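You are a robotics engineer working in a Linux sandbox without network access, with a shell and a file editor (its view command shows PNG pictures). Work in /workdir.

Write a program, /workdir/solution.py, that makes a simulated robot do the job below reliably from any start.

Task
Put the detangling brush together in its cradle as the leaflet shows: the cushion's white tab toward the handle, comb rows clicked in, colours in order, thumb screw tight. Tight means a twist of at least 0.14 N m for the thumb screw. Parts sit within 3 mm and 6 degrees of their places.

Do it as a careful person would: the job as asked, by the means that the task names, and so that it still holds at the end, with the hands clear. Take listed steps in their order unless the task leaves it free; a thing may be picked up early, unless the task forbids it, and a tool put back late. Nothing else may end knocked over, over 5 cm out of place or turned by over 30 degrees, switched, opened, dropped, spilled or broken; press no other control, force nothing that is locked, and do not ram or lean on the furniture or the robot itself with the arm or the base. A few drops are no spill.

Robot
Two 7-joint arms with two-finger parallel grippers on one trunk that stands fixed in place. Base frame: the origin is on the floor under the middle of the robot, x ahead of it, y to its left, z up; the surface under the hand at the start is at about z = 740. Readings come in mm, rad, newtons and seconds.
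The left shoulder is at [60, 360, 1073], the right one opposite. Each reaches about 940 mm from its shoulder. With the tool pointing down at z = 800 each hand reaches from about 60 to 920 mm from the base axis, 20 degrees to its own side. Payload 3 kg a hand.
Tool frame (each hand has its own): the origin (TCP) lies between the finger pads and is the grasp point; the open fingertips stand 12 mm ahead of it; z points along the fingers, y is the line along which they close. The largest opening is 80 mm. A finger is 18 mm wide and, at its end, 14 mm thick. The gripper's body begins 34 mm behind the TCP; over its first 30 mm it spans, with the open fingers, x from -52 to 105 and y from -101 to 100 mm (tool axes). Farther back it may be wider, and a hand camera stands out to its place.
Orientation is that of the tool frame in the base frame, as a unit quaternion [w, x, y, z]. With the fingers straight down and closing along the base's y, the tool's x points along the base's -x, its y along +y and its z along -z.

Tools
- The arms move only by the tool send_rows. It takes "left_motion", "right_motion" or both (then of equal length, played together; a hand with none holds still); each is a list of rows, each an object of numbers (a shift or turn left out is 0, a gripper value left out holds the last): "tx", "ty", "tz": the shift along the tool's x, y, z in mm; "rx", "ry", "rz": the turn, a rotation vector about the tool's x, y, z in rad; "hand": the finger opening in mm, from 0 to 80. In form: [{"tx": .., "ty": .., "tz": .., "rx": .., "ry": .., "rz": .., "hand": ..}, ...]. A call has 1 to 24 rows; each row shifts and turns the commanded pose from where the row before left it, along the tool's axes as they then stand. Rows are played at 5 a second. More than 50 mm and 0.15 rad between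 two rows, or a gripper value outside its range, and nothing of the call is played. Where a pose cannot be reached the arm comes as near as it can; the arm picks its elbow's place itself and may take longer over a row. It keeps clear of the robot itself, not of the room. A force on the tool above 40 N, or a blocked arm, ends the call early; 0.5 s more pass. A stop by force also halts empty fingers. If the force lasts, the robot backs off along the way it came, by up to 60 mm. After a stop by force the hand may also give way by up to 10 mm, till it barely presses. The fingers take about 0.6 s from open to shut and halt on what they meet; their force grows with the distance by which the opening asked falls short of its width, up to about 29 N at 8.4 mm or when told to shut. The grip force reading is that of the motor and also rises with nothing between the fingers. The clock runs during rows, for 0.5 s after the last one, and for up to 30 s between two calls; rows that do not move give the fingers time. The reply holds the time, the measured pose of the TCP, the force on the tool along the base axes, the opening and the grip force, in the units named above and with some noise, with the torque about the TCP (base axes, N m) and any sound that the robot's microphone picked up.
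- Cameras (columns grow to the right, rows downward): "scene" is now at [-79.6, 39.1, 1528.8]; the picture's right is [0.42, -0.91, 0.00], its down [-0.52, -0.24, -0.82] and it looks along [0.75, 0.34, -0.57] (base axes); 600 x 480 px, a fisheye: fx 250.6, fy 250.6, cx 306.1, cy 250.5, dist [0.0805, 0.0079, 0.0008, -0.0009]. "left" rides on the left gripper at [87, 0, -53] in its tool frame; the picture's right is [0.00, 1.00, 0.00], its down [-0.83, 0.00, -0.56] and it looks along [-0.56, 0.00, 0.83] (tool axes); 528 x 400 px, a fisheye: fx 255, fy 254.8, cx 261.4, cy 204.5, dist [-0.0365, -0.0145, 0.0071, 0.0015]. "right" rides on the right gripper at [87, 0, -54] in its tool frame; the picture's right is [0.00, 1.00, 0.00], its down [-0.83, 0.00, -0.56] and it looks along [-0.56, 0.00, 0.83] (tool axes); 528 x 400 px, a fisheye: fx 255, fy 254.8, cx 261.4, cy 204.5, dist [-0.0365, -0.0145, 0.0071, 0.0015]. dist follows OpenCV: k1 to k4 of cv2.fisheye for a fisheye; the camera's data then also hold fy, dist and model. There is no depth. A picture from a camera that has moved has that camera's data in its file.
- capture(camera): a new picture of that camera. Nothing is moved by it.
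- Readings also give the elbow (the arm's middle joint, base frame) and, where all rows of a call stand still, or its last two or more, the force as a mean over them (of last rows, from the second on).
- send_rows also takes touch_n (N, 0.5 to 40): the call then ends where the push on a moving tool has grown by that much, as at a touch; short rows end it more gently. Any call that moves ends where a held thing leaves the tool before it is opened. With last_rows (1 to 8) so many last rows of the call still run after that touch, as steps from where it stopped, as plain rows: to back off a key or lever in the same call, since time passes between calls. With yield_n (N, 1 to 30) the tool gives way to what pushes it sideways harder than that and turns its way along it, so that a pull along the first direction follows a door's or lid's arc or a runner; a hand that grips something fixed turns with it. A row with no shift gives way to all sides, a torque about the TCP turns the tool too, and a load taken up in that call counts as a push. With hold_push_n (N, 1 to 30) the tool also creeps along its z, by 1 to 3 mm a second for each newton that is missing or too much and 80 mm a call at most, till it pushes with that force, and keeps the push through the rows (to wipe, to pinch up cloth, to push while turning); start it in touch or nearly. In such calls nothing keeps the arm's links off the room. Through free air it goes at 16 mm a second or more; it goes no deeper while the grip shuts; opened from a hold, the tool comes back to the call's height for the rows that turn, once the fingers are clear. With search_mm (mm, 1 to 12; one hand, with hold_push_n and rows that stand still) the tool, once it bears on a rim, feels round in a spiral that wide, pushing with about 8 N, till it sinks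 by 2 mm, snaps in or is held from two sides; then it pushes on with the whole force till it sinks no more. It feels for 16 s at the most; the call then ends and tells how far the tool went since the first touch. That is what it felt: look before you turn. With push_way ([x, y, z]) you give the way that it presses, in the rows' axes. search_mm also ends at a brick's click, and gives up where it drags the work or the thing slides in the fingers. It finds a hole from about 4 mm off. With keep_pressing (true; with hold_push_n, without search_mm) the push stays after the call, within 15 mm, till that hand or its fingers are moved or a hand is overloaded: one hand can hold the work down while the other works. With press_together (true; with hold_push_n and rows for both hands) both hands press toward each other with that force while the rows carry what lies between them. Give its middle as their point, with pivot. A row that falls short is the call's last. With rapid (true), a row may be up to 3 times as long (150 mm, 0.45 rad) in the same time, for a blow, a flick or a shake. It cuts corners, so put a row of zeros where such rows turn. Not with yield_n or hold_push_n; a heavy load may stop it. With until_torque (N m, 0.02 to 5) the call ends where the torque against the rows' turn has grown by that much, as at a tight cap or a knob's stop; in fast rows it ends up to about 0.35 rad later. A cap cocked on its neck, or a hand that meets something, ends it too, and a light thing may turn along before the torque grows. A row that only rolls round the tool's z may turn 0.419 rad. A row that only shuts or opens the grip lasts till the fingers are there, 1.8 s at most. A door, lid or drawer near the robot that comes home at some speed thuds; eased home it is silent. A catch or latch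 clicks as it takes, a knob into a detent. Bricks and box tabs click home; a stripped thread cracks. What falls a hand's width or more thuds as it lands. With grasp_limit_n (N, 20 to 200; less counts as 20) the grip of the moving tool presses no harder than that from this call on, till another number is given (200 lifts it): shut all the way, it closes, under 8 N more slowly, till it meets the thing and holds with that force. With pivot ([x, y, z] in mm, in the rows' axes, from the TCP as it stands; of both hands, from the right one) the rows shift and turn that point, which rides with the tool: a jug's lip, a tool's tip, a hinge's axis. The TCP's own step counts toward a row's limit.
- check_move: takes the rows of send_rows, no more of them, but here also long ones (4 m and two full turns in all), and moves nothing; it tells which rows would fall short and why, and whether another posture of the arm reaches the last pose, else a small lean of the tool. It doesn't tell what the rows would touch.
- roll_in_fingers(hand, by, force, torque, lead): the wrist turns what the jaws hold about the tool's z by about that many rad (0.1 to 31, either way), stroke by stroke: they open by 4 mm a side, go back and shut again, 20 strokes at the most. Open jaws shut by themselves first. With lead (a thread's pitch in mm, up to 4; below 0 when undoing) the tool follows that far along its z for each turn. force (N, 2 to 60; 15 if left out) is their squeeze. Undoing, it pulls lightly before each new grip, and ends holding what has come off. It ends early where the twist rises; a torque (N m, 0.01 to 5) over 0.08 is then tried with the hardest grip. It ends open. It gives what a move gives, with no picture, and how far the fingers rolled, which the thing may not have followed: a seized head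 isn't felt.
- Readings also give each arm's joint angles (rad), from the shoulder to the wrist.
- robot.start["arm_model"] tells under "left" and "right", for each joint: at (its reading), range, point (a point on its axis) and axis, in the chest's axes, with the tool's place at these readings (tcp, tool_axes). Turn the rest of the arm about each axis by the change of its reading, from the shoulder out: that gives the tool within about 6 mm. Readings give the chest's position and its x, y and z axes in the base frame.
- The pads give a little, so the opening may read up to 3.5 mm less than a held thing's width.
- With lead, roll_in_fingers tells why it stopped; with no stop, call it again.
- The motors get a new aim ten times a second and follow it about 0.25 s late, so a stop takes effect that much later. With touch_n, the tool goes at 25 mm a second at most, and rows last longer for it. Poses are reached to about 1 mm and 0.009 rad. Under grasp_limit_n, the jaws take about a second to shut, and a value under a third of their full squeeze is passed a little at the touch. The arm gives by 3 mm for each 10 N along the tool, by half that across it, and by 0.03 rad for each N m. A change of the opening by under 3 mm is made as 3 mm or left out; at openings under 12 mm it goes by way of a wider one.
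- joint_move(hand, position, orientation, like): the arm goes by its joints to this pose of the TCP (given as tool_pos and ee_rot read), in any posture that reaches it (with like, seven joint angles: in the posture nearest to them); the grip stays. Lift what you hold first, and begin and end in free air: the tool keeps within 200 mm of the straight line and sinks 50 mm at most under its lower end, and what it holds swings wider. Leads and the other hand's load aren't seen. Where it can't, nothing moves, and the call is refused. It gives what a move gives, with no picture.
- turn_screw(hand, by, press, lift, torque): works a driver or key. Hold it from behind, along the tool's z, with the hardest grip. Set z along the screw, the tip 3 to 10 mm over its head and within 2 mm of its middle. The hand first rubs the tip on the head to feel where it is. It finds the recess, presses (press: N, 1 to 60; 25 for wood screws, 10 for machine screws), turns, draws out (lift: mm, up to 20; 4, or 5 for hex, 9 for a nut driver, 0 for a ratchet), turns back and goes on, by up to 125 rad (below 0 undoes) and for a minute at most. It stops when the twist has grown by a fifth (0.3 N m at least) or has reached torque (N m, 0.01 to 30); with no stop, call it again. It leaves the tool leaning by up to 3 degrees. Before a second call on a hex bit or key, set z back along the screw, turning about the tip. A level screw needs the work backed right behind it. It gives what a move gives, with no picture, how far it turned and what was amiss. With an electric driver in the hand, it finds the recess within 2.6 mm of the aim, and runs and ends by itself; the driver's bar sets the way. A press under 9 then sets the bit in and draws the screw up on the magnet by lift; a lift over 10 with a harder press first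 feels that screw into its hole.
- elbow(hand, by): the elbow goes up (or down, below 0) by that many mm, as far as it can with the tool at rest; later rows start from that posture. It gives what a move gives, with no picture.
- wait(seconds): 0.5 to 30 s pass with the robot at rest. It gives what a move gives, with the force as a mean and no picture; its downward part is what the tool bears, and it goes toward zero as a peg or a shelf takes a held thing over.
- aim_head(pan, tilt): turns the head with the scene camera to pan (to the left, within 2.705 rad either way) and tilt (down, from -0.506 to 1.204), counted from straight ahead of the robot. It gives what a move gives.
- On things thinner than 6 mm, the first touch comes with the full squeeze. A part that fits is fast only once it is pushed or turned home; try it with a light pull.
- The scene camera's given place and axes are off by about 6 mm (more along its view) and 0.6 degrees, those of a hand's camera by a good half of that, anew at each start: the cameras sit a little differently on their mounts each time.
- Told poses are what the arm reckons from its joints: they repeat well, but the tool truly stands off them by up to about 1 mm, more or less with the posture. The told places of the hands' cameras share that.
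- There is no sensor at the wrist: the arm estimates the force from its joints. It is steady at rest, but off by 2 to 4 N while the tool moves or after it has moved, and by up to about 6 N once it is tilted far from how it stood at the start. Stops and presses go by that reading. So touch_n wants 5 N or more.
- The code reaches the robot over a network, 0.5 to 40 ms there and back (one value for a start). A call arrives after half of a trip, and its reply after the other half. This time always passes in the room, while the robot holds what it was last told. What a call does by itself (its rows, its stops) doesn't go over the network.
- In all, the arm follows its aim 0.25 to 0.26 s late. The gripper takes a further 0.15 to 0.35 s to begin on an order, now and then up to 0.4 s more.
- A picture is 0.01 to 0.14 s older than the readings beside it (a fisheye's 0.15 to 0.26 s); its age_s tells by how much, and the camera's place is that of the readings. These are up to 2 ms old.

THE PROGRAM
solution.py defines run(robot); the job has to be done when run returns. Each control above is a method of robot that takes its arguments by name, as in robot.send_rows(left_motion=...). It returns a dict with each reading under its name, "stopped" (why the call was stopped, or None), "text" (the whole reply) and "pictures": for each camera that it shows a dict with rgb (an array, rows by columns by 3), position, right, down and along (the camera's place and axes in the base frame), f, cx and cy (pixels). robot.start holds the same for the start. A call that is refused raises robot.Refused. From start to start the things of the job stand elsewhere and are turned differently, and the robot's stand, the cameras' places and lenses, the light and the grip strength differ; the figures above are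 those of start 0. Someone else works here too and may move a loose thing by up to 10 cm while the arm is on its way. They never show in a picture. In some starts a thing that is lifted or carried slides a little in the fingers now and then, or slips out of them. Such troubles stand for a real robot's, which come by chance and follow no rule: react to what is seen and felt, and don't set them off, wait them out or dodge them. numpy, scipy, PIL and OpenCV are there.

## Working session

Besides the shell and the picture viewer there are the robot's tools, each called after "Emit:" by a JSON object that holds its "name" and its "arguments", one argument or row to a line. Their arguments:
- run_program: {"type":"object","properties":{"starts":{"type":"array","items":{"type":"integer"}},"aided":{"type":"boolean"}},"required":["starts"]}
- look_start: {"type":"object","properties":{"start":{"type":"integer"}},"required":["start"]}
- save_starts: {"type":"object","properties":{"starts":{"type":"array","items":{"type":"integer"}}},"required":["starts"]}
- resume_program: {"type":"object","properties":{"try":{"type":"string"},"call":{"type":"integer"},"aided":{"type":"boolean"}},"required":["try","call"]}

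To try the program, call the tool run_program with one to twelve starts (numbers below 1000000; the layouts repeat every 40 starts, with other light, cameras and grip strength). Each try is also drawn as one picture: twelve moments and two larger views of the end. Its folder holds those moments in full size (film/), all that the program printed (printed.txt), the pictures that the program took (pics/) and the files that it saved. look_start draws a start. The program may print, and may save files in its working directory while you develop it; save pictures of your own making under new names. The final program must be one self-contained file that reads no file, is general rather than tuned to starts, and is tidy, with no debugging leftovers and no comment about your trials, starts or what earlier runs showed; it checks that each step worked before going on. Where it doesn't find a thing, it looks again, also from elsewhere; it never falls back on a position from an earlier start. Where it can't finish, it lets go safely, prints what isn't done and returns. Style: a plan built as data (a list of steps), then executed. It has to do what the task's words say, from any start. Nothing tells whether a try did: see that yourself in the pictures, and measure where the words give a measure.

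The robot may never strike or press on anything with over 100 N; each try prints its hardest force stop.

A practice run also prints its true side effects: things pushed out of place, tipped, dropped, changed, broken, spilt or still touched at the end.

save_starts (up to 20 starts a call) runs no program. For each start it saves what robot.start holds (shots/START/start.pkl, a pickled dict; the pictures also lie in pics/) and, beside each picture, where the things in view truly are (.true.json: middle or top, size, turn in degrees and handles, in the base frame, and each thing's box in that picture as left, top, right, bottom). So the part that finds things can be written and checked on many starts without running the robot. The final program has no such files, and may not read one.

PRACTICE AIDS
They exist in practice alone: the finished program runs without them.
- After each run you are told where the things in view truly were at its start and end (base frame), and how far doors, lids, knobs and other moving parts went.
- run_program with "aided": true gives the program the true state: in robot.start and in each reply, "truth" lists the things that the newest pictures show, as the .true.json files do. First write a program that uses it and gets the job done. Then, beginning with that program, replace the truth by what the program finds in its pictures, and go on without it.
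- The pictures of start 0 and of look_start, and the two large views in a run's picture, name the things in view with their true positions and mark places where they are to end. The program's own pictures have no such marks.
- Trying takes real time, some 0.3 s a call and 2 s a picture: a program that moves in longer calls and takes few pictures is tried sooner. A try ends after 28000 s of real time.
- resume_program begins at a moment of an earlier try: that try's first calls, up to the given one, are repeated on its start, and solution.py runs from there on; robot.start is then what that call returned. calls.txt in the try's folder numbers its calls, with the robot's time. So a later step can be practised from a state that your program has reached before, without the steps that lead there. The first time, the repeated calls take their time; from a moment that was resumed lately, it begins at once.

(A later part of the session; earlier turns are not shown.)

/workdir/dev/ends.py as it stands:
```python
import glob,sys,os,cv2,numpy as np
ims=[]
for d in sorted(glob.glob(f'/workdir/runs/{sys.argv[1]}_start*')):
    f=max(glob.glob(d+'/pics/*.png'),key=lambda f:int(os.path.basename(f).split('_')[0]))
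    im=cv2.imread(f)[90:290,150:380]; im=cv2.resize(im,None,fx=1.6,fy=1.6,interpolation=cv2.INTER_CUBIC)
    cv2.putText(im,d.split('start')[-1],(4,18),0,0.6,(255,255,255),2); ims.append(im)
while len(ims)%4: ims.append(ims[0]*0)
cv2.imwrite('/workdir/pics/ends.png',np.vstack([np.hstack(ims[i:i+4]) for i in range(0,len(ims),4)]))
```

Emit:
{"name": "run_program", "arguments": {
  "starts": [123,124,125,126,127,128,129,130,131,132,133,134]
}}

```text
start 123: the program ran to its end; ended at 1281 s after 638 calls; force stops 0; side effects: none; picture: runs/033_start123/film.png
truly, at the start (base frame, mm): brush cushion middle [671.0, 39.0, 746.0], turned 80.0 degrees; brush frame middle [785.0, 58.0, 744.0], turned 10.0 degrees; red comb row middle [823.0, -224.0, 744.0], turned 123.0 degrees; orange comb row middle [715.0, -323.0, 744.0], turned 87.0 degrees; yellow comb row middle [520.0, 64.0, 744.0], turned 76.0 degrees; green comb row middle [590.0, 90.0, 744.0], turned 129.0 degrees; blue comb row middle [499.0, -30.0, 744.0], turned 104.0 degrees; thumb screw middle [770.0, -144.0, 755.0], turned -102.0 degrees; hair towel middle [752.0, 289.0, 761.0], its own corners [[828.0, 365.0, 743.0], [760.0, 308.0, 743.0], [613.0, 343.0, 778.0], [716.0, 167.0, 746.0]], 28% lying open; thumb nut middle [616.0, -422.0, 747.0], turned -90.0 degrees; brush back middle [641.0, -138.0, 755.0], turned -90.0 degrees; thumb nut middle [676.0, -422.0, 747.0], turned -90.0 degrees
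truly, at the end (base frame, mm): brush cushion middle [641.0, -84.0, 763.0], turned -90.0 degrees; brush frame middle [642.0, -94.0, 766.0], turned -91.0 degrees; red comb row middle [642.0, -49.0, 777.0], turned -90.0 degrees; orange comb row middle [642.0, -65.0, 777.0], turned -90.0 degrees; yellow comb row middle [641.0, -81.0, 777.0], turned -90.0 degrees; green comb row middle [641.0, -97.0, 777.0], turned -90.0 degrees; blue comb row middle [641.0, -113.0, 777.0], turned -91.0 degrees; thumb screw middle [641.0, -145.0, 769.0], turned -110.0 degrees; thumb nut middle [616.0, -422.0, 747.0], turned -90.0 degrees; thumb nut middle [676.0, -422.0, 747.0], turned -90.0 degrees
The brush is together and its screw is tight.

start 124: the program ran to its end; ended at 1329 s after 674 calls; force stops 1, the hardest at 40 N; side effects: none; picture: runs/033_start124/film.png
truly, at the start (base frame, mm): brush cushion middle [416.0, -30.0, 746.0], turned -177.0 degrees; brush frame middle [700.0, 158.0, 744.0], turned 2.0 degrees; red comb row middle [724.0, -268.0, 744.0], turned 172.0 degrees; orange comb row middle [623.0, -282.0, 744.0], turned 139.0 degrees; yellow comb row middle [580.0, 102.0, 744.0], turned -17.0 degrees; green comb row middle [737.0, 79.0, 744.0], turned -30.0 degrees; blue comb row middle [454.0, 143.0, 744.0], turned 42.0 degrees; thumb screw middle [777.0, -52.0, 751.0], turned 10.0 degrees; thumb nut middle [566.0, -372.0, 747.0], turned -90.0 degrees; thumb nut middle [626.0, -372.0, 747.0], turned -90.0 degrees; crank middle [723.0, -363.0, 759.0], turned -5.0 degrees; mill stand middle [631.0, -502.0, 810.0], turned -90.0 degrees; brush back middle [591.0, -88.0, 755.0], turned -90.0 degrees; hair towel middle [701.0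, 339.0, 761.0], its own corners [[778.0, 415.0, 743.0], [710.0, 358.0, 743.0], [563.0, 393.0, 778.0], [666.0, 217.0, 746.0]], 28% lying open; bridge bar middle [746.0, -502.0, 745.0], turned -87.0 degrees
truly, at the end (base frame, mm): brush cushion middle [592.0, -34.0, 763.0], turned -90.0 degrees; brush frame middle [592.0, -44.0, 766.0], turned -91.0 degrees; red comb row middle [592.0, 0.0, 777.0], turned -90.0 degrees; orange comb row middle [592.0, -16.0, 777.0], turned -91.0 degrees; yellow comb row middle [592.0, -32.0, 777.0], turned -90.0 degrees; green comb row middle [592.0, -48.0, 777.0], turned -90.0 degrees; blue comb row middle [592.0, -64.0, 777.0], turned -90.0 degrees; thumb screw middle [591.0, -95.0, 769.0], turned -113.0 degrees; thumb nut middle [566.0, -372.0, 747.0], turned -90.0 degrees; mill stand middle [631.0, -502.0, 810.0], turned -90.0 degrees; thumb nut middle [626.0, -372.0, 747.0], turned -90.0 degrees; coarse sieve middle [566.0, -652.0, 753.0], turned -90.0 degrees
The brush is together and its screw is tight.

start 125: the program ran to its end; ended at 1362 s after 674 calls; force stops 0; side effects: none; picture: runs/033_start125/film.png
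truly, at the start (base frame, mm): brush cushion middle [404.0, 174.0, 746.0], turned -143.0 degrees; brush frame middle [678.0, 206.0, 744.0], turned -1.0 degrees; red comb row middle [692.0, -199.0, 744.0], turned 35.0 degrees; orange comb row middle [644.0, 31.0, 748.0], turned -15.0 degrees; yellow comb row middle [740.0, 153.0, 744.0], turned 59.0 degrees; green comb row middle [751.0, -24.0, 747.0], turned 0.0 degrees; blue comb row middle [701.0, 275.0, 744.0], turned 158.0 degrees; thumb screw middle [690.0, -71.0, 751.0], turned -170.0 degrees; thumb nut middle [566.0, -272.0, 747.0], turned -90.0 degrees; thumb nut middle [626.0, -272.0, 747.0], turned -90.0 degrees; brush back middle [591.0, 12.0, 755.0], turned -90.0 degrees; crank middle [723.0, -264.0, 759.0], turned -5.0 degrees; mill stand middle [631.0, -402.0, 810.0], turned -90.0 degrees; bridge bar middle [746.0, -402.0, 745.0], turned -87.0 degrees; hair towel middle [702.0, 439.0, 761.0], its own corners [[778.0, 515.0, 743.0], [710.0, 458.0, 743.0], [563.0, 493.0, 778.0], [666.0, 316.0, 746.0]], 28% lying open
truly, at the end (base frame, mm): brush cushion middle [591.0, 65.0, 763.0], turned -90.0 degrees; brush frame middle [590.0, 54.0, 766.0], turned -90.0 degrees; red comb row middle [591.0, 99.0, 777.0], turned -90.0 degrees; orange comb row middle [591.0, 83.0, 777.0], turned -91.0 degrees; yellow comb row middle [591.0, 67.0, 777.0], turned -90.0 degrees; green comb row middle [590.0, 51.0, 777.0], turned -90.0 degrees; blue comb row middle [590.0, 35.0, 777.0], turned -90.0 degrees; thumb screw middle [591.0, 4.0, 769.0], turned -112.0 degrees; coarse sieve middle [566.0, -552.0, 753.0], turned -90.0 degrees; mill stand middle [631.0, -402.0, 810.0], turned -90.0 degrees; thumb nut middle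 [566.0, -272.0, 747.0], turned -90.0 degrees; fine sieve middle [656.0, -552.0, 753.0], turned -90.0 degrees; thumb nut middle [626.0, -272.0, 747.0], turned -90.0 degrees
put the cushion in, tab toward the handle: the right arm was stopped: stopped in row 11 (right hand): the force on the tool changed by as much as was asked; the commanded pose now lies on the row's line, as far along as the tool got
click the orange comb row in: the right arm was stopped: stopped in row 7 (right hand): the held thing left the tool; the commanded pose is now the measured one
The brush is together and its screw is tight.

start 126: the program ran to its end; ended at 1250 s after 617 calls; force stops 0; side effects: none; picture: runs/033_start126/film.png
truly, at the start (base frame, mm): brush cushion middle [539.0, 93.0, 746.0], turned 2.0 degrees; brush frame middle [783.0, 93.0, 744.0], turned -2.0 degrees; red comb row middle [849.0, -317.0, 744.0], turned -100.0 degrees; orange comb row middle [657.0, -364.0, 744.0], turned 104.0 degrees; yellow comb row middle [659.0, 65.0, 744.0], turned -102.0 degrees; green comb row middle [562.0, -101.0, 744.0], turned 162.0 degrees; blue comb row middle [721.0, -27.0, 745.0], turned 173.0 degrees; thumb screw middle [731.0, -172.0, 751.0], turned -105.0 degrees; hair towel middle [752.0, 289.0, 761.0], its own corners [[828.0, 365.0, 743.0], [760.0, 308.0, 743.0], [613.0, 343.0, 778.0], [716.0, 167.0, 746.0]], 28% lying open; brush back middle [641.0, -138.0, 755.0], turned -90.0 degrees; thumb nut middle [616.0, -422.0, 747.0], turned -90.0 degrees; thumb nut middle [676.0, -422.0, 747.0], turned -90.0 degrees; crank middle [773.0, -413.0, 759.0], turned -5.0 degrees; mill stand middle [681.0, -552.0, 810.0], turned -90.0 degrees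; mini blender base middle [789.0, 497.0, 782.0], turned -90.0 degrees
truly, at the end (base frame, mm): brush cushion middle [642.0, -83.0, 763.0], turned -90.0 degrees; brush frame middle [643.0, -93.0, 766.0], turned -90.0 degrees; red comb row middle [642.0, -49.0, 777.0], turned -90.0 degrees; orange comb row middle [642.0, -65.0, 777.0], turned -88.0 degrees; yellow comb row middle [642.0, -81.0, 777.0], turned -89.0 degrees; green comb row middle [642.0, -97.0, 777.0], turned -89.0 degrees; blue comb row middle [642.0, -113.0, 777.0], turned -89.0 degrees; thumb screw middle [642.0, -145.0, 769.0], turned 156.0 degrees; thumb nut middle [616.0, -422.0, 747.0], turned -90.0 degrees; thumb nut middle [676.0, -422.0, 747.0], turned -90.0 degrees
The brush is together and its screw is tight.

start 127: the program ran to its end; ended at 1568 s after 729 calls; force stops 0; side effects: none; picture: runs/033_start127/film.png
truly, at the start (base frame, mm): brush cushion middle [701.0, 177.0, 746.0], turned 1.0 degrees; brush frame middle [723.0, 103.0, 744.0], turned 2.0 degrees; red comb row middle [581.0, 147.0, 744.0], turned 49.0 degrees; orange comb row middle [796.0, 176.0, 744.0], turned -28.0 degrees; yellow comb row middle [785.0, 50.0, 744.0], turned -133.0 degrees; green comb row middle [506.0, 7.0, 744.0], turned -134.0 degrees; blue comb row middle [744.0, -208.0, 744.0], turned -34.0 degrees; thumb screw middle [810.0, -58.0, 751.0], turned -176.0 degrees; thumb nut middle [566.0, -372.0, 747.0], turned -90.0 degrees; thumb nut middle [626.0, -372.0, 747.0], turned -90.0 degrees; brush back middle [591.0, -88.0, 755.0], turned -90.0 degrees; crank middle [723.0, -364.0, 759.0], turned -5.0 degrees; mill stand middle [631.0, -502.0, 810.0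], turned -90.0 degrees; hair towel middle [702.0, 339.0, 761.0], its own corners [[778.0, 415.0, 743.0], [710.0, 358.0, 743.0], [563.0, 393.0, 778.0], [666.0, 216.0, 746.0]], 28% lying open
truly, at the end (base frame, mm): brush cushion middle [591.0, -35.0, 763.0], turned -90.0 degrees; brush frame middle [591.0, -45.0, 766.0], turned -91.0 degrees; red comb row middle [591.0, 0.0, 777.0], turned -90.0 degrees; orange comb row middle [591.0, -16.0, 777.0], turned -90.0 degrees; yellow comb row middle [591.0, -32.0, 777.0], turned -91.0 degrees; green comb row middle [591.0, -48.0, 777.0], turned -91.0 degrees; blue comb row middle [591.0, -64.0, 777.0], turned -91.0 degrees; thumb screw middle [591.0, -96.0, 769.0], turned -119.0 degrees; thumb nut middle [566.0, -372.0, 747.0], turned -90.0 degrees; mill stand middle [631.0, -502.0, 810.0], turned -90.0 degrees; thumb nut middle [626.0, -372.0, 747.0], turned -90.0 degrees; coarse sieve middle [566.0, -652.0, 753.0], turned -90.0 degrees
tighten the thumb screw: the thumb screw is not down and tight
tighten the thumb screw: the thumb screw is not down and tight
tighten the thumb screw: the thumb screw is not down and tight
tighten the thumb screw: the thumb screw is not down and tight
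tighten the thumb screw: the thumb screw is not down and tight
The brush is together and its screw is tight.

start 128: the program ran to its end; ended at 1265 s after 640 calls; force stops 0; side effects: none; picture: runs/033_start128/film.png
truly, at the start (base frame, mm): brush cushion middle [487.0, 190.0, 746.0], turned -57.0 degrees; brush frame middle [671.0, 211.0, 744.0], turned 146.0 degrees; red comb row middle [797.0, 146.0, 744.0], turned -37.0 degrees; orange comb row middle [542.0, 284.0, 744.0], turned -164.0 degrees; yellow comb row middle [740.0, -158.0, 744.0], turned 124.0 degrees; green comb row middle [557.0, -168.0, 744.0], turned -70.0 degrees; blue comb row middle [665.0, -87.0, 744.0], turned -174.0 degrees; thumb screw middle [758.0, 36.0, 751.0], turned 80.0 degrees; thumb nut middle [566.0, -272.0, 747.0], turned -90.0 degrees; thumb nut middle [626.0, -272.0, 747.0], turned -90.0 degrees; brush back middle [591.0, 12.0, 755.0], turned -90.0 degrees; hair towel middle [701.0, 439.0, 761.0], its own corners [[778.0, 515.0, 743.0], [710.0, 458.0, 743.0], [563.0, 493.0, 778.0], [666.0, 317.0, 746.0]], 28% lying open; crank middle [723.0, -263.0, 759.0], turned -5.0 degrees; mill stand middle [631.0, -402.0, 810.0], turned -90.0 degrees
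truly, at the end (base frame, mm): brush cushion middle [592.0, 66.0, 763.0], turned -91.0 degrees; brush frame middle [592.0, 56.0, 766.0], turned -91.0 degrees; red comb row middle [592.0, 101.0, 777.0], turned -91.0 degrees; orange comb row middle [592.0, 85.0, 777.0], turned -91.0 degrees; yellow comb row middle [592.0, 69.0, 777.0], turned -91.0 degrees; green comb row middle [591.0, 53.0, 777.0], turned -91.0 degrees; blue comb row middle [591.0, 37.0, 777.0], turned -90.0 degrees; thumb screw middle [591.0, 5.0, 769.0], turned -136.0 degrees; coarse sieve middle [566.0, -552.0, 753.0], turned -90.0 degrees; mill stand middle [631.0, -402.0, 810.0], turned -90.0 degrees; thumb nut middle [566.0, -272.0, 747.0], turned -90.0 degrees; fine sieve middle [656.0, -552.0, 753.0], turned -90.0 degrees; thumb nut middle [626.0, -272.0, 747.0], turned -90.0 degrees
The brush is together and its screw is tight.

start 129: the program ran to its end; ended at 1509 s after 740 calls; force stops 0; side effects: none; picture: runs/033_start129/film.png
truly, at the start (base frame, mm): brush cushion middle [514.0, 123.0, 746.0], turned 104.0 degrees; brush frame middle [680.0, 107.0, 744.0], turned -20.0 degrees; red comb row middle [768.0, -159.0, 744.0], turned -155.0 degrees; orange comb row middle [786.0, 92.0, 744.0], turned -91.0 degrees; yellow comb row middle [534.0, -95.0, 748.0], turned 157.0 degrees; green comb row middle [772.0, -91.0, 744.0], turned 150.0 degrees; blue comb row middle [657.0, -20.0, 744.0], turned 147.0 degrees; thumb screw middle [780.0, -15.0, 751.0], turned 141.0 degrees; thumb nut middle [626.0, -372.0, 747.0], turned -90.0 degrees; thumb nut middle [566.0, -372.0, 747.0], turned -90.0 degrees; crank middle [723.0, -364.0, 759.0], turned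 -5.0 degrees; brush back middle [591.0, -88.0, 755.0], turned -90.0 degrees; mill stand middle [631.0, -502.0, 810.0], turned -90.0 degrees; hair towel middle [702.0, 339.0, 761.0], its own corners [[778.0, 415.0, 743.0], [710.0, 358.0, 743.0], [563.0, 393.0, 778.0], [666.0, 216.0, 746.0]], 28% lying open; bridge bar middle [746.0, -502.0, 745.0], turned -87.0 degrees; leaflet middle [928.0, -51.0, 873.0], turned -89.0 degrees
truly, at the end (base frame, mm): brush cushion middle [592.0, -33.0, 763.0], turned -90.0 degrees; brush frame middle [593.0, -43.0, 766.0], turned -90.0 degrees; red comb row middle [592.0, 1.0, 777.0], turned -90.0 degrees; orange comb row middle [592.0, -15.0, 777.0], turned -89.0 degrees; yellow comb row middle [592.0, -31.0, 777.0], turned -90.0 degrees; green comb row middle [592.0, -47.0, 777.0], turned -90.0 degrees; blue comb row middle [592.0, -63.0, 777.0], turned -91.0 degrees; thumb screw middle [592.0, -95.0, 769.0], turned 76.0 degrees; thumb nut middle [566.0, -372.0, 747.0], turned -90.0 degrees; mill stand middle [631.0, -502.0, 810.0], turned -90.0 degrees; thumb nut middle [626.0, -372.0, 747.0], turned -90.0 degrees; coarse sieve middle [566.0, -652.0, 753.0], turned -90.0 degrees
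put the cushion in, tab toward the handle: the right arm was stopped: stopped in row 10 (right hand): the held thing left the tool; the commanded pose is now the measured one
click the orange comb row in: the left arm was stopped: stopped in row 5 (left hand): the held thing left the tool; the commanded pose is now the measured one
click the yellow comb row in: the yellow row has slid in the fingers
click the blue comb row in: the fingers did not close on the blue row as expected
The brush is together and its screw is tight.

start 130: the program ran to its end; ended at 1571 s after 757 calls; force stops 0; side effects: none; picture: runs/033_start130/film.png
truly, at the start (base frame, mm): brush cushion middle [787.0, -78.0, 746.0], turned -104.0 degrees; brush frame middle [665.0, 30.0, 744.0], turned 1.0 degrees; red comb row middle [630.0, 40.0, 747.0], turned -97.0 degrees; orange comb row middle [484.0, -172.0, 744.0], turned -37.0 degrees; yellow comb row middle [773.0, 65.0, 744.0], turned -158.0 degrees; green comb row middle [465.0, -100.0, 744.0], turned -40.0 degrees; blue comb row middle [648.0, 91.0, 744.0], turned -44.0 degrees; thumb screw middle [603.0, -363.0, 751.0], turned 173.0 degrees; brush back middle [591.0, -188.0, 755.0], turned -90.0 degrees; hair towel middle [702.0, 239.0, 761.0], its own corners [[778.0, 315.0, 743.0], [710.0, 258.0, 743.0], [563.0, 293.0, 778.0], [666.0, 117.0, 746.0]], 28% lying open; mini blender base middle [739.0, 447.0, 782.0], turned -90.0 degrees; thumb nut middle [566.0, -472.0, 747.0], turned -90.0 degrees; thumb nut middle [626.0, -472.0, 747.0], turned -90.0 degrees; crank middle [723.0, -463.0, 759.0], turned -5.0 degrees; leaflet middle [924.0, 482.0, 873.0], turned -90.0 degrees
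truly, at the end (base frame, mm): brush cushion middle [592.0, -134.0, 763.0], turned -90.0 degrees; brush frame middle [593.0, -143.0, 766.0], turned -90.0 degrees; red comb row middle [592.0, -99.0, 777.0], turned -90.0 degrees; orange comb row middle [592.0, -115.0, 777.0], turned -90.0 degrees; yellow comb row middle [592.0, -131.0, 777.0], turned -90.0 degrees; green comb row middle [592.0, -147.0, 777.0], turned -90.0 degrees; blue comb row middle [592.0, -163.0, 777.0], turned -90.0 degrees; thumb screw middle [592.0, -195.0, 769.0], turned -116.0 degrees; thumb nut middle [566.0, -472.0, 747.0], turned -90.0 degrees; thumb nut middle [626.0, -472.0, 747.0], turned -90.0 degrees; mill stand middle [631.0, -602.0, 810.0], turned -90.0 degrees
lay the frame on: the right arm was stopped: stopped in row 7 (right hand): the held thing left the tool; the commanded pose is now the measured one
tighten the thumb screw: the thumb screw is not down and tight
tighten the thumb screw: the thumb screw is not down and tight
tighten the thumb screw: the thumb screw is not down and tight
The brush is together and its screw is tight.

start 131: the program ran to its end; ended at 1552 s after 770 calls; force stops 0; side effects: none; picture: runs/033_start131/film.png
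truly, at the start (base frame, mm): brush cushion middle [454.0, 4.0, 746.0], turned 123.0 degrees; brush frame middle [723.0, 54.0, 744.0], turned 2.0 degrees; red comb row middle [560.0, -330.0, 744.0], turned 115.0 degrees; orange comb row middle [722.0, 113.0, 744.0], turned 85.0 degrees; yellow comb row middle [591.0, 55.0, 744.0], turned 158.0 degrees; green comb row middle [784.0, -184.0, 744.0], turned 46.0 degrees; blue comb row middle [796.0, 61.0, 747.0], turned 12.0 degrees; thumb screw middle [755.0, -88.0, 754.0], turned -24.0 degrees; thumb nut middle [566.0, -422.0, 747.0], turned -90.0 degrees; hair towel middle [702.0, 289.0, 761.0], its own corners [[778.0, 365.0, 743.0], [710.0, 308.0, 743.0], [563.0, 343.0, 778.0], [666.0, 167.0, 746.0]], 28% lying open; thumb nut middle [626.0, -422.0, 747.0], turned -90.0 degrees; brush back middle [591.0, -138.0, 755.0], turned -90.0 degrees; crank middle [723.0, -413.0, 759.0], turned -5.0 degrees; mill stand middle [631.0, -552.0, 810.0], turned -90.0 degrees
truly, at the end (base frame, mm): brush cushion middle [591.0, -85.0, 763.0], turned -90.0 degrees; brush frame middle [590.0, -95.0, 766.0], turned -91.0 degrees; red comb row middle [591.0, -50.0, 777.0], turned -89.0 degrees; orange comb row middle [591.0, -66.0, 777.0], turned -90.0 degrees; yellow comb row middle [591.0, -82.0, 777.0], turned -91.0 degrees; green comb row middle [591.0, -98.0, 777.0], turned -91.0 degrees; blue comb row middle [591.0, -114.0, 777.0], turned -91.0 degrees; thumb screw middle [591.0, -146.0, 769.0], turned -146.0 degrees; thumb nut middle [566.0, -422.0, 747.0], turned -90.0 degrees; thumb nut middle [626.0, -422.0, 747.0], turned -90.0 degrees; mill stand middle [631.0, -552.0, 810.0], turned -90.0 degrees
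click the orange comb row in: the orange row has slid in the fingers
click the green comb row in: the right arm was stopped: stopped in row 18 (right hand): the held thing left the tool; the commanded pose is now the measured one
lay the frame on: the right arm was stopped: stopped in row 5 (right hand): the held thing left the tool; the commanded pose is now the measured one
set the thumb screw in its hole: the right arm was stopped: stopped in row 1 (right hand): the held thing left the tool; the commanded pose is now the measured one
set the thumb screw in its hole: the thumb screw did not go home
set the thumb screw in its hole: the thumb screw did not go home
The brush is together and its screw is tight.

start 132: the program ran to its end; ended at 1262 s after 631 calls; force stops 0; side effects: none; picture: runs/033_start132/film.png
truly, at the start (base frame, mm): brush cushion middle [649.0, 142.0, 746.0], turned -55.0 degrees; brush frame middle [829.0, -105.0, 744.0], turned 85.0 degrees; red comb row middle [586.0, -264.0, 744.0], turned 26.0 degrees; orange comb row middle [716.0, -103.0, 744.0], turned -1.0 degrees; yellow comb row middle [727.0, -249.0, 744.0], turned -98.0 degrees; green comb row middle [829.0, -223.0, 744.0], turned 163.0 degrees; blue comb row middle [515.0, 120.0, 744.0], turned -149.0 degrees; thumb screw middle [778.0, 162.0, 751.0], turned 131.0 degrees; thumb nut middle [616.0, -372.0, 747.0], turned -90.0 degrees; thumb nut middle [676.0, -372.0, 747.0], turned -90.0 degrees; brush back middle [641.0, -88.0, 755.0], turned -90.0 degrees; crank middle [773.0, -364.0, 759.0], turned -5.0 degrees; mill stand middle [681.0, -502.0, 810.0], turned -90.0 degrees; hair towel middle [752.0, 339.0, 761.0], its own corners [[828.0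, 415.0, 743.0], [760.0, 358.0, 743.0], [613.0, 393.0, 778.0], [716.0, 216.0, 746.0]], 28% lying open
truly, at the end (base frame, mm): brush cushion middle [640.0, -35.0, 763.0], turned -90.0 degrees; brush frame middle [640.0, -46.0, 766.0], turned -90.0 degrees; red comb row middle [640.0, -2.0, 777.0], turned -90.0 degrees; orange comb row middle [640.0, -17.0, 777.0], turned -90.0 degrees; yellow comb row middle [640.0, -33.0, 777.0], turned -91.0 degrees; green comb row middle [640.0, -49.0, 777.0], turned -90.0 degrees; blue comb row middle [640.0, -65.0, 777.0], turned -90.0 degrees; thumb screw middle [640.0, -97.0, 769.0], turned -124.0 degrees; thumb nut middle [616.0, -372.0, 747.0], turned -90.0 degrees; mill stand middle [681.0, -502.0, 810.0], turned -90.0 degrees
The brush is together and its screw is tight.

start 133: the program ran to its end; ended at 1274 s after 651 calls; force stops 0; side effects: none; picture: runs/033_start133/film.png
truly, at the start (base frame, mm): brush cushion middle [399.0, -27.0, 746.0], turned -116.0 degrees; brush frame middle [663.0, 59.0, 744.0], turned -161.0 degrees; red comb row middle [777.0, 97.0, 744.0], turned -106.0 degrees; orange comb row middle [698.0, 27.0, 748.0], turned -100.0 degrees; yellow comb row middle [667.0, -210.0, 744.0], turned -173.0 degrees; green comb row middle [784.0, -196.0, 744.0], turned -91.0 degrees; blue comb row middle [614.0, -297.0, 744.0], turned 28.0 degrees; thumb screw middle [778.0, -111.0, 751.0], turned -177.0 degrees; thumb nut middle [566.0, -422.0, 747.0], turned -90.0 degrees; thumb nut middle [626.0, -422.0, 747.0], turned -90.0 degrees; mill stand middle [631.0, -552.0, 810.0], turned -90.0 degrees; crank middle [723.0, -414.0, 759.0], turned -5.0 degrees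; hair towel middle [702.0, 289.0, 761.0], its own corners [[778.0, 365.0, 743.0], [710.0, 308.0, 743.0], [563.0, 343.0, 778.0], [666.0, 166.0, 746.0]], 28% lying open; brush back middle [591.0, -138.0, 755.0], turned -90.0 degrees; bridge bar middle [746.0, -552.0, 745.0], turned -87.0 degrees; coarse sieve middle [566.0, -702.0, 753.0], turned -90.0 degrees
truly, at the end (base frame, mm): brush cushion middle [592.0, -83.0, 763.0], turned -90.0 degrees; brush frame middle [593.0, -93.0, 766.0], turned -90.0 degrees; red comb row middle [592.0, -49.0, 777.0], turned -90.0 degrees; orange comb row middle [592.0, -65.0, 777.0], turned -91.0 degrees; yellow comb row middle [592.0, -81.0, 777.0], turned -90.0 degrees; green comb row middle [592.0, -97.0, 777.0], turned -91.0 degrees; blue comb row middle [592.0, -113.0, 777.0], turned -89.0 degrees; thumb screw middle [591.0, -145.0, 769.0], turned -113.0 degrees; thumb nut middle [566.0, -422.0, 747.0], turned -90.0 degrees; thumb nut middle [626.0, -422.0, 747.0], turned -90.0 degrees; mill stand middle [631.0, -552.0, 810.0], turned -90.0 degrees
set the thumb screw in its hole: the thumb screw did not go home
The brush is together and its screw is tight.

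start 134: the program ran to its end; ended at 1431 s after 740 calls; force stops 0; side effects: none; picture: runs/033_start134/film.png
truly, at the start (base frame, mm): brush cushion middle [546.0, 123.0, 746.0], turned -61.0 degrees; brush frame middle [688.0, 148.0, 744.0], turned 21.0 degrees; red comb row middle [845.0, -259.0, 744.0], turned -78.0 degrees; orange comb row middle [607.0, -133.0, 744.0], turned -100.0 degrees; yellow comb row middle [802.0, 130.0, 744.0], turned 3.0 degrees; green comb row middle [732.0, -263.0, 744.0], turned -2.0 degrees; blue comb row middle [862.0, 113.0, 744.0], turned 35.0 degrees; thumb screw middle [750.0, 24.0, 751.0], turned -177.0 degrees; thumb nut middle [666.0, -322.0, 747.0], turned -90.0 degrees; thumb nut middle [726.0, -322.0, 747.0], turned -90.0 degrees; crank middle [823.0, -313.0, 759.0], turned -5.0 degrees; brush back middle [691.0, -38.0, 755.0], turned -90.0 degrees; hair towel middle [801.0, 389.0, 761.0], its own corners [[878.0, 465.0, 743.0], [810.0, 408.0, 743.0], [663.0, 443.0, 778.0], [766.0, 267.0, 746.0]], 28% lying open; mill stand middle [731.0, -452.0, 810.0], turned -90.0 degrees; bridge bar middle [846.0, -452.0, 745.0], turned -87.0 degrees
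truly, at the end (base frame, mm): brush cushion middle [692.0, 16.0, 763.0], turned -90.0 degrees; brush frame middle [691.0, 6.0, 766.0], turned -91.0 degrees; red comb row middle [692.0, 50.0, 777.0], turned 90.0 degrees; orange comb row middle [692.0, 34.0, 777.0], turned -90.0 degrees; yellow comb row middle [692.0, 18.0, 777.0], turned -90.0 degrees; green comb row middle [692.0, 2.0, 777.0], turned -89.0 degrees; blue comb row middle [692.0, -14.0, 777.0], turned -90.0 degrees; thumb screw middle [691.0, -45.0, 769.0], turned 78.0 degrees
click the red comb row in: the right arm was stopped: stopped in row 3 (right hand): the held thing left the tool; the commanded pose is now the measured one
click the red comb row in: the red row has slid in the fingers
click the green comb row in: the right arm was stopped: stopped in row 8 (right hand): the held thing left the tool; the commanded pose is now the measured one
click the blue comb row in: the fingers did not close on the blue row as expected
click the blue comb row in: the fingers did not close on the blue row as expected
The brush is together and its screw is tight.
```

```bash
cd /workdir; ./py dev/ends.py 033; ls runs/033_start127; tail -n 150 runs/033_start127/calls.txt | cut -c1-150 | head -110; ls runs/033_start127/pics | tail -20
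```

```text
calls.txt
film
film.png
pics
printed.txt
solution.py
580 1116.2 s send_rows
581 1122.8 s roll_in_fingers
582 1124.8 s send_rows
583 1131.4 s roll_in_fingers
584 1133.3 s send_rows
585 1139.9 s roll_in_fingers
586 1141.8 s send_rows
587 1148.5 s roll_in_fingers
588 1150.4 s send_rows
589 1157.0 s roll_in_fingers
590 1158.9 s send_rows
591 1165.6 s roll_in_fingers
592 1167.5 s send_rows
593 1174.1 s roll_in_fingers
594 1176.2 s send_rows
595 1182.8 s roll_in_fingers
596 1184.8 s send_rows
597 1191.4 s roll_in_fingers
598 1193.3 s send_rows
599 1199.9 s roll_in_fingers
600 1201.9 s send_rows
601 1208.2 s roll_in_fingers
602 1210.1 s send_rows
603 1216.7 s roll_in_fingers
604 1218.7 s send_rows
605 1225.8 s roll_in_fingers
606 1227.8 s send_rows
607 1240.3 s roll_in_fingers
608 1241.5 s send_rows
609 1253.9 s roll_in_fingers
610 1254.8 s send_rows
611 1256.4 s send_rows
612 1259.7 s send_rows
613 1261.0 s send_rows
614 1261.9 s send_rows
615 1263.3 s send_rows
616 1264.2 s send_rows
617 1264.2 s capture
618 1265.4 s send_rows
619 1266.3 s send_rows
620 1270.4 s send_rows
621 1271.5 s joint_move
622 1275.5 s send_rows
623 1276.7 s send_rows
624 1278.0 s send_rows
625 1278.9 s send_rows
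626 1279.0 s capture
627 1282.3 s send_rows
628 1283.0 s send_rows
629 1297.3 s roll_in_fingers
630 1298.4 s send_rows
631 1314.3 s roll_in_fingers
632 1316.3 s send_rows
633 1317.8 s send_rows
634 1321.1 s send_rows
635 1322.6 s send_rows
636 1323.6 s send_rows
637 1324.9 s send_rows
638 1325.8 s send_rows
639 1325.8 s capture
640 1327.0 s send_rows
641 1327.9 s send_rows
642 1331.8 s send_rows
643 1332.7 s joint_move
644 1336.7 s send_rows
645 1337.8 s send_rows
646 1338.7 s send_rows
647 1338.8 s capture
648 1342.1 s send_rows
649 1342.9 s send_rows
650 1355.5 s roll_in_fingers
651 1356.3 s send_rows
652 1369.6 s roll_in_fingers
653 1370.9 s send_rows
654 1372.5 s send_rows
655 1375.8 s send_rows
656 1377.1 s send_rows
657 1378.0 s send_rows
658 1379.3 s send_rows
659 1380.3 s send_rows
660 1380.3 s capture
661 1381.5 s send_rows
662 1382.4 s send_rows
663 1386.3 s send_rows
664 1387.1 s joint_move
665 1391.3 s send_rows
666 1392.3 s send_rows
667 1392.3 s capture
668 1395.9 s send_rows
669 1396.6 s send_rows
670 1410.0 s roll_in_fingers
671 1411.4 s send_rows
672 1425.8 s roll_in_fingers
673 1427.3 s send_rows
674 1428.8 s send_rows
675 1432.2 s send_rows
676 1433.7 s send_rows
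677 1434.6 s send_rows
678 1435.9 s send_rows
679 1436.8 s send_rows
680 1436.9 s capture
681 1438.1 s send_rows
682 1439.0 s send_rows
683 1442.9 s send_rows
684 1443.7 s joint_move
685 1447.9 s send_rows
686 1448.9 s send_rows
687 1448.9 s capture
688 1452.1 s send_rows
689 1452.8 s send_rows
699_right.json
699_right.png
707_right.json
707_right.png
721_right.json
721_right.png
728_right.json
728_right.png
742_right.json
742_right.png
749_right.json
749_right.png
762_right.json
762_right.png
770_right.json
770_right.png
785_right.json
785_right.png
789_right.json
789_right.png
```

View /workdir/pics/ends.png

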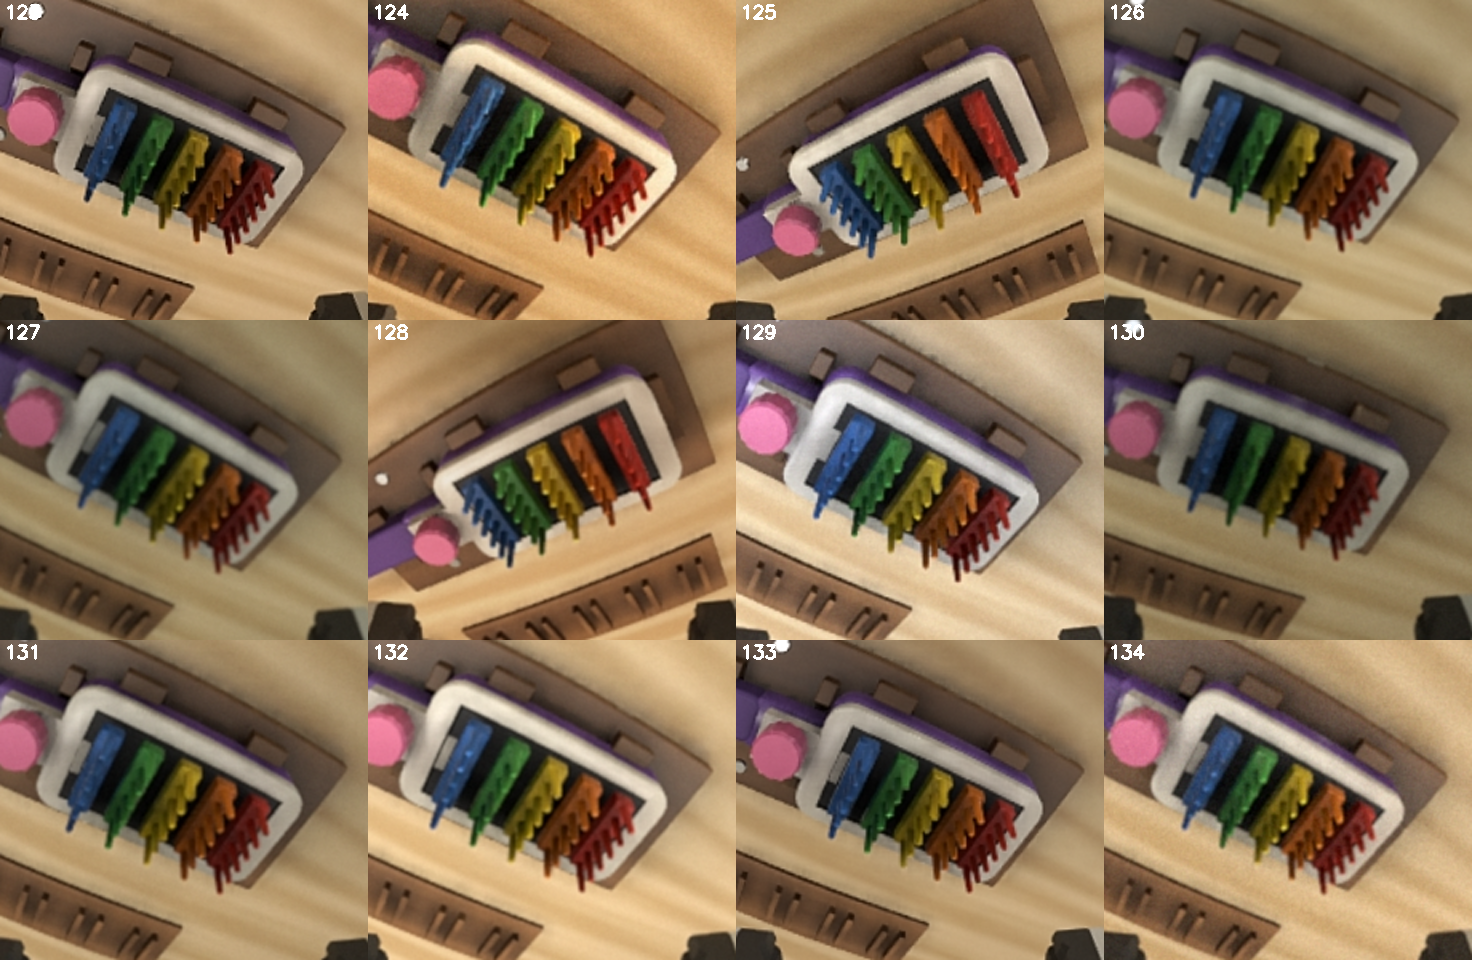

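```bash
cd /workdir && for f in runs/029_*/trace.txt runs/031_*/trace.txt; do echo -n "$(dirname $f | cut -c6-) "; grep screw_gap $f | sed -E 's/.*screw_gap -> ([-0-9.]+) .*err (\[[^]]*\]).*/\1 \2/' | tr '\n' ' '; echo; done; cat dev/screwstats.py; cat dev/replay.py; cat dev/lib.py | head -60
```

```text
029_start111 5.5 [ 0.4 -0.5  0.4] 1.2 [ 1.1 -1.9  0.1] 
029_start122 5.4 [ 1.  -2.5  0.4] 0.7 [ 1.2 -3.3 -0.4] 
029_start88 5.4 [ 0.1 -2.4  1.3] 0.2 [ 0.4 -2.6  0. ] 
029_start90 4.7 [-0.7  0.6 -0.4] -0.2 [ 0.1  0.5 -1.3] 
029_start91 4.1 [-0.3  1.4 -0.4] -0.7 [-0.3  1.7 -1.3] 
029_start92 4.5 [-0.9 -0.8 -0.3] -0.8 [-1.6 -0.6 -1.5] 
029_start93 6.1 [ 1.2 -2.6  1.9] 1.3 [ 0.2 -1.8  1.1] 
029_start94 4.4 [-0.9  0.2 -0.4] -0.3 [-0.5 -0.  -1. ] 
029_start95 4.3 [-0.9  0.4  0.4] -0.6 [-0.3  0.  -0.5] 
029_start96 5.4 [-0.5  0.2  0.9] 0.5 [ 0.1 -0.  -0.1] 
029_start97 4.8 [0.5 0.7 0.3] 0.1 [ 0.9 -0.5 -0.4] 
029_start99 5.2 [-0.5 -0.1  0.5] 1.7 [-0.5  0.2  1. ] 
031_start103 5.2 [-0.7  0.1  0.2] 1.4 [-0.8  0.4  0.5] 
031_start110 5.0 [-2.   0.   0.8] -0.3 [-1.4  0.5 -0.5] 
031_start112 6.6 [ 0.9 -3.3  1.9] 2.0 [ 1.9 -3.3  1.2] 
031_start113 3.9 [ 0.6 -0.1 -0.9] -1.1 [ 0.8  0.2 -1.8] 
031_start114 4.9 [-0.7  0.9  1. ] -0.6 [-0.5  0.9 -0.6] 
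031_start115 3.6 [-1.9  1.1 -1. ] -0.2 [-1.4 -0.1 -0.9] 
031_start116 3.4 [-1.6  0.9 -1.1] -1.5 [-1.5  0.5 -2. ] 
031_start117 3.6 [-1.3  1.5 -0.6] -1.3 [-1.3  1.2 -1.5] 
031_start118 4.8 [0.5 0.4 0.4] -0.1 [ 0.3  0.8 -0.5] 
031_start119 4.3 [-1.2  0.1 -0.5] -1.2 [-1.   0.2 -2. ] 
031_start120 4.6 [-1.2  1.  -0.4] 0.1 [-0.4  0.2 -0.9] 
031_start121 4.2 [-1.6  1.2 -0.3] -2.2 [-1.3  2.  -2.7] 
import pickle,glob,sys,re
for d in sorted(glob.glob(sys.argv[1])):
    L=pickle.load(open(d+'/log.pkl','rb'))
    rolls=[(n,l) for n,l in enumerate(L) if l[0]=='roll_in_fingers']
    out=[];last=None
    for n,(name,a,r) in rolls:
        t=[o for o in r.get('truth') or [] if 'screw' in o['name']]
        y=t[0]['yaw'] if t else None
        d_=None if y is None or last is None else -((y-last+180)%360-180)
        last=y
        rolled=re.search(r'fingers rolled: (\S+)',r['text']).group(1); st=re.search(r'strokes: (\S+)',r['text']).group(1)
        stop=r['text'].split('stopped:')[-1].strip()[:12] if 'stopped:' in r['text'] else '-'
        out.append(f"{a['torque']}:{d_}/{float(rolled)*57.3:.0f}/s{st}/{'ROSE' if 'wrist rose' in r['text'] else stop}")
    print(d.split('/')[-1],len(rolls),' '.join(out[-4:]))
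"""replay a logged run offline: R=load(dir); views by call number"""
import sys; sys.path.insert(0,'/workdir/dev')
from lib import *
np.set_printoptions(suppress=True,linewidth=200)
def load(d):
    d=d if '/' in d else glob.glob(f'/workdir/runs/{d}')[0]
    L=pickle.load(open(d+'/log.pkl','rb'))
    files=dict(zip([i for i,l in enumerate(L) if l[0]=='capture'],sorted((f for f in glob.glob(d+'/pics/*.png') if '/000_' not in f),key=lambda f:int(os.path.basename(f).split('_')[0]))))
    class Robot:
        replay=1
        class Refused(Exception): pass
        class Over(BaseException): pass
        def __init__(s): s.n=0; s.log=L; s.dir=d; s.start=s.full(0); s.stop=10**9
        def full(s,n):
            r=dict(L[n][2]); r['pictures']={k:dict(v,rgb=cv2.imread(files[n] if n else f'{d}/pics/000_{k}.png')[...,::-1].copy()) for k,v in r['pictures'].items()}; return r
        def view(s,n,mount=None):
            r=s.full(n); cam=L[n][1]['camera']; r={**next(l[2] for l in L[n::-1] if cam+'_ee_rot' in l[2]),**r}; return View(r['pictures'][cam],tool_of(r,cam),r[cam+'_opening'],np.zeros(6) if mount is None else mount)
        def __getattr__(s,name):
            def call(**a):
                s.n+=1
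                if s.n>=min(len(L),s.stop+1) or L[s.n][0]!=name: raise s.Over(f'at {s.n}: {name}')
                return s.full(s.n)
            return call
    return Robot()
def upto(d,n):
    """the Job as it stood when call n had been answered and the next call was asked for"""
    R=load(d); R.stop=n; J=Job(R)
    try:
        for words,action,*a in PLAN:
            for _ in range(ATTEMPTS):
                try: action(J,*a); break
                except Stopped as e: print('  ',R.n,words,e); J.recover()
    except R.Over as e: print('replay ended',e)
    return J,R
def mounts_of(d):
    """quick: calibrate only"""
    import types
    R=load(d); J=Job(R); J.bench.take_stock=lambda v:None; J.survey(); return J,R
def states(d):
    R=load(d); return R,pickle.load(open(R.dir+'/state.pkl','rb'))
def bench_at(R,S,n):
    s=S[n]; B=Bench()
    for k,p in s['poses'].items():
        B.parts[k].pose=p; B.parts[k].fitted=k in s['fitted']; B.parts[k].views=[view_at(R,S,m,n) for m in s['views'][k] if m]
    for k in ('table','leaflet','clutter','large','wood'): setattr(B,k,s[k])
    return B
def view_at(R,S,n,now=None):
    cam=R.log[n][1]['camera']; last=max(m for m in S if R.log[m][1]['camera']==cam)
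    v=R.view(n,S[last]['mount']); v.n=n; return v
"""dev helpers: loads the source parts into one namespace"""
import glob,pickle,json,sys,os
import numpy as np, cv2
ROOT=os.path.dirname(os.path.abspath(__file__))
for f in sorted(glob.glob(ROOT+'/src/*.py')):
    exec(compile(open(f).read(),f,'exec'),globals())
def tool_of(read,h):
    q=read[h+'_ee_rot']; return pose(read[h+'_tool_pos'],Rotation.from_quat([q[1],q[2],q[3],q[0]]).as_matrix())
def view_of(e,mount):
    return View(e['pic'],tool_of(e['read'],e['cam']),e['read'][e['cam']+'_opening'],mount)
def overlay(view,things,others=(),sc=4,pad=15,crop=None,size=None,found=False):
    pts=[]
    for t in things:
        P,N,F,W=match_edges(view,t,[o for o in (*things,*others) if o is not t],1.5)
        if len(P): pts.append(np.column_stack([view.project(apply(t.pose,P)),F,W]))
    pts=np.vstack(pts) if pts else np.array([[264,200,264,200,0.]])
    if crop is None:
        lo=np.maximum(pts[:,:2].min(0)-pad,0).astype(int); hi=np.minimum(pts[:,:2].max(0)+pad,[527,399]).astype(int)
    else: lo,hi=np.array(crop[:2]),np.array(crop[2:])
    if size: sc=min(size[0]/(hi-lo)[0],size[1]/(hi-lo)[1])
    im=np.clip(view.rgb[lo[1]:hi[1],lo[0]:hi[0],::-1],0,255).astype(np.uint8)
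    im=cv2.resize(im,None,fx=sc,fy=sc,interpolation=cv2.INTER_CUBIC)
    for u,v,fu,fv,w in pts:
        ok=w>0.08 and np.hypot(u-fu,v-fv)<1
        cv2.circle(im,(int(((u-lo[0]+.5)*sc-.5)*8),int(((v-lo[1]+.5)*sc-.5)*8)),10,(0,255,0) if ok else (255,255,0) if w<=0.08 else (0,0,255),-1,cv2.LINE_AA,3)
    if size:
        o=np.zeros((size[1],size[0],3),np.uint8); im=im[:size[1],:size[0]]; o[:im.shape[0],:im.shape[1]]=im; im=o
    return im
def sheet(ims,cols,path='pics/m.png',labels=None):
    ims=[i.copy() for i in ims]
    if labels:
        for i,l in zip(ims,labels): cv2.putText(i,str(l),(3,14),0,0.45,(0,0,0),3); cv2.putText(i,str(l),(3,14),0,0.45,(255,255,255),1)
    while len(ims)%cols: ims.append(ims[0]*0)
    cv2.imwrite(path,np.vstack([np.hstack(ims[i:i+cols]) for i in range(0,len(ims),cols)]))
```

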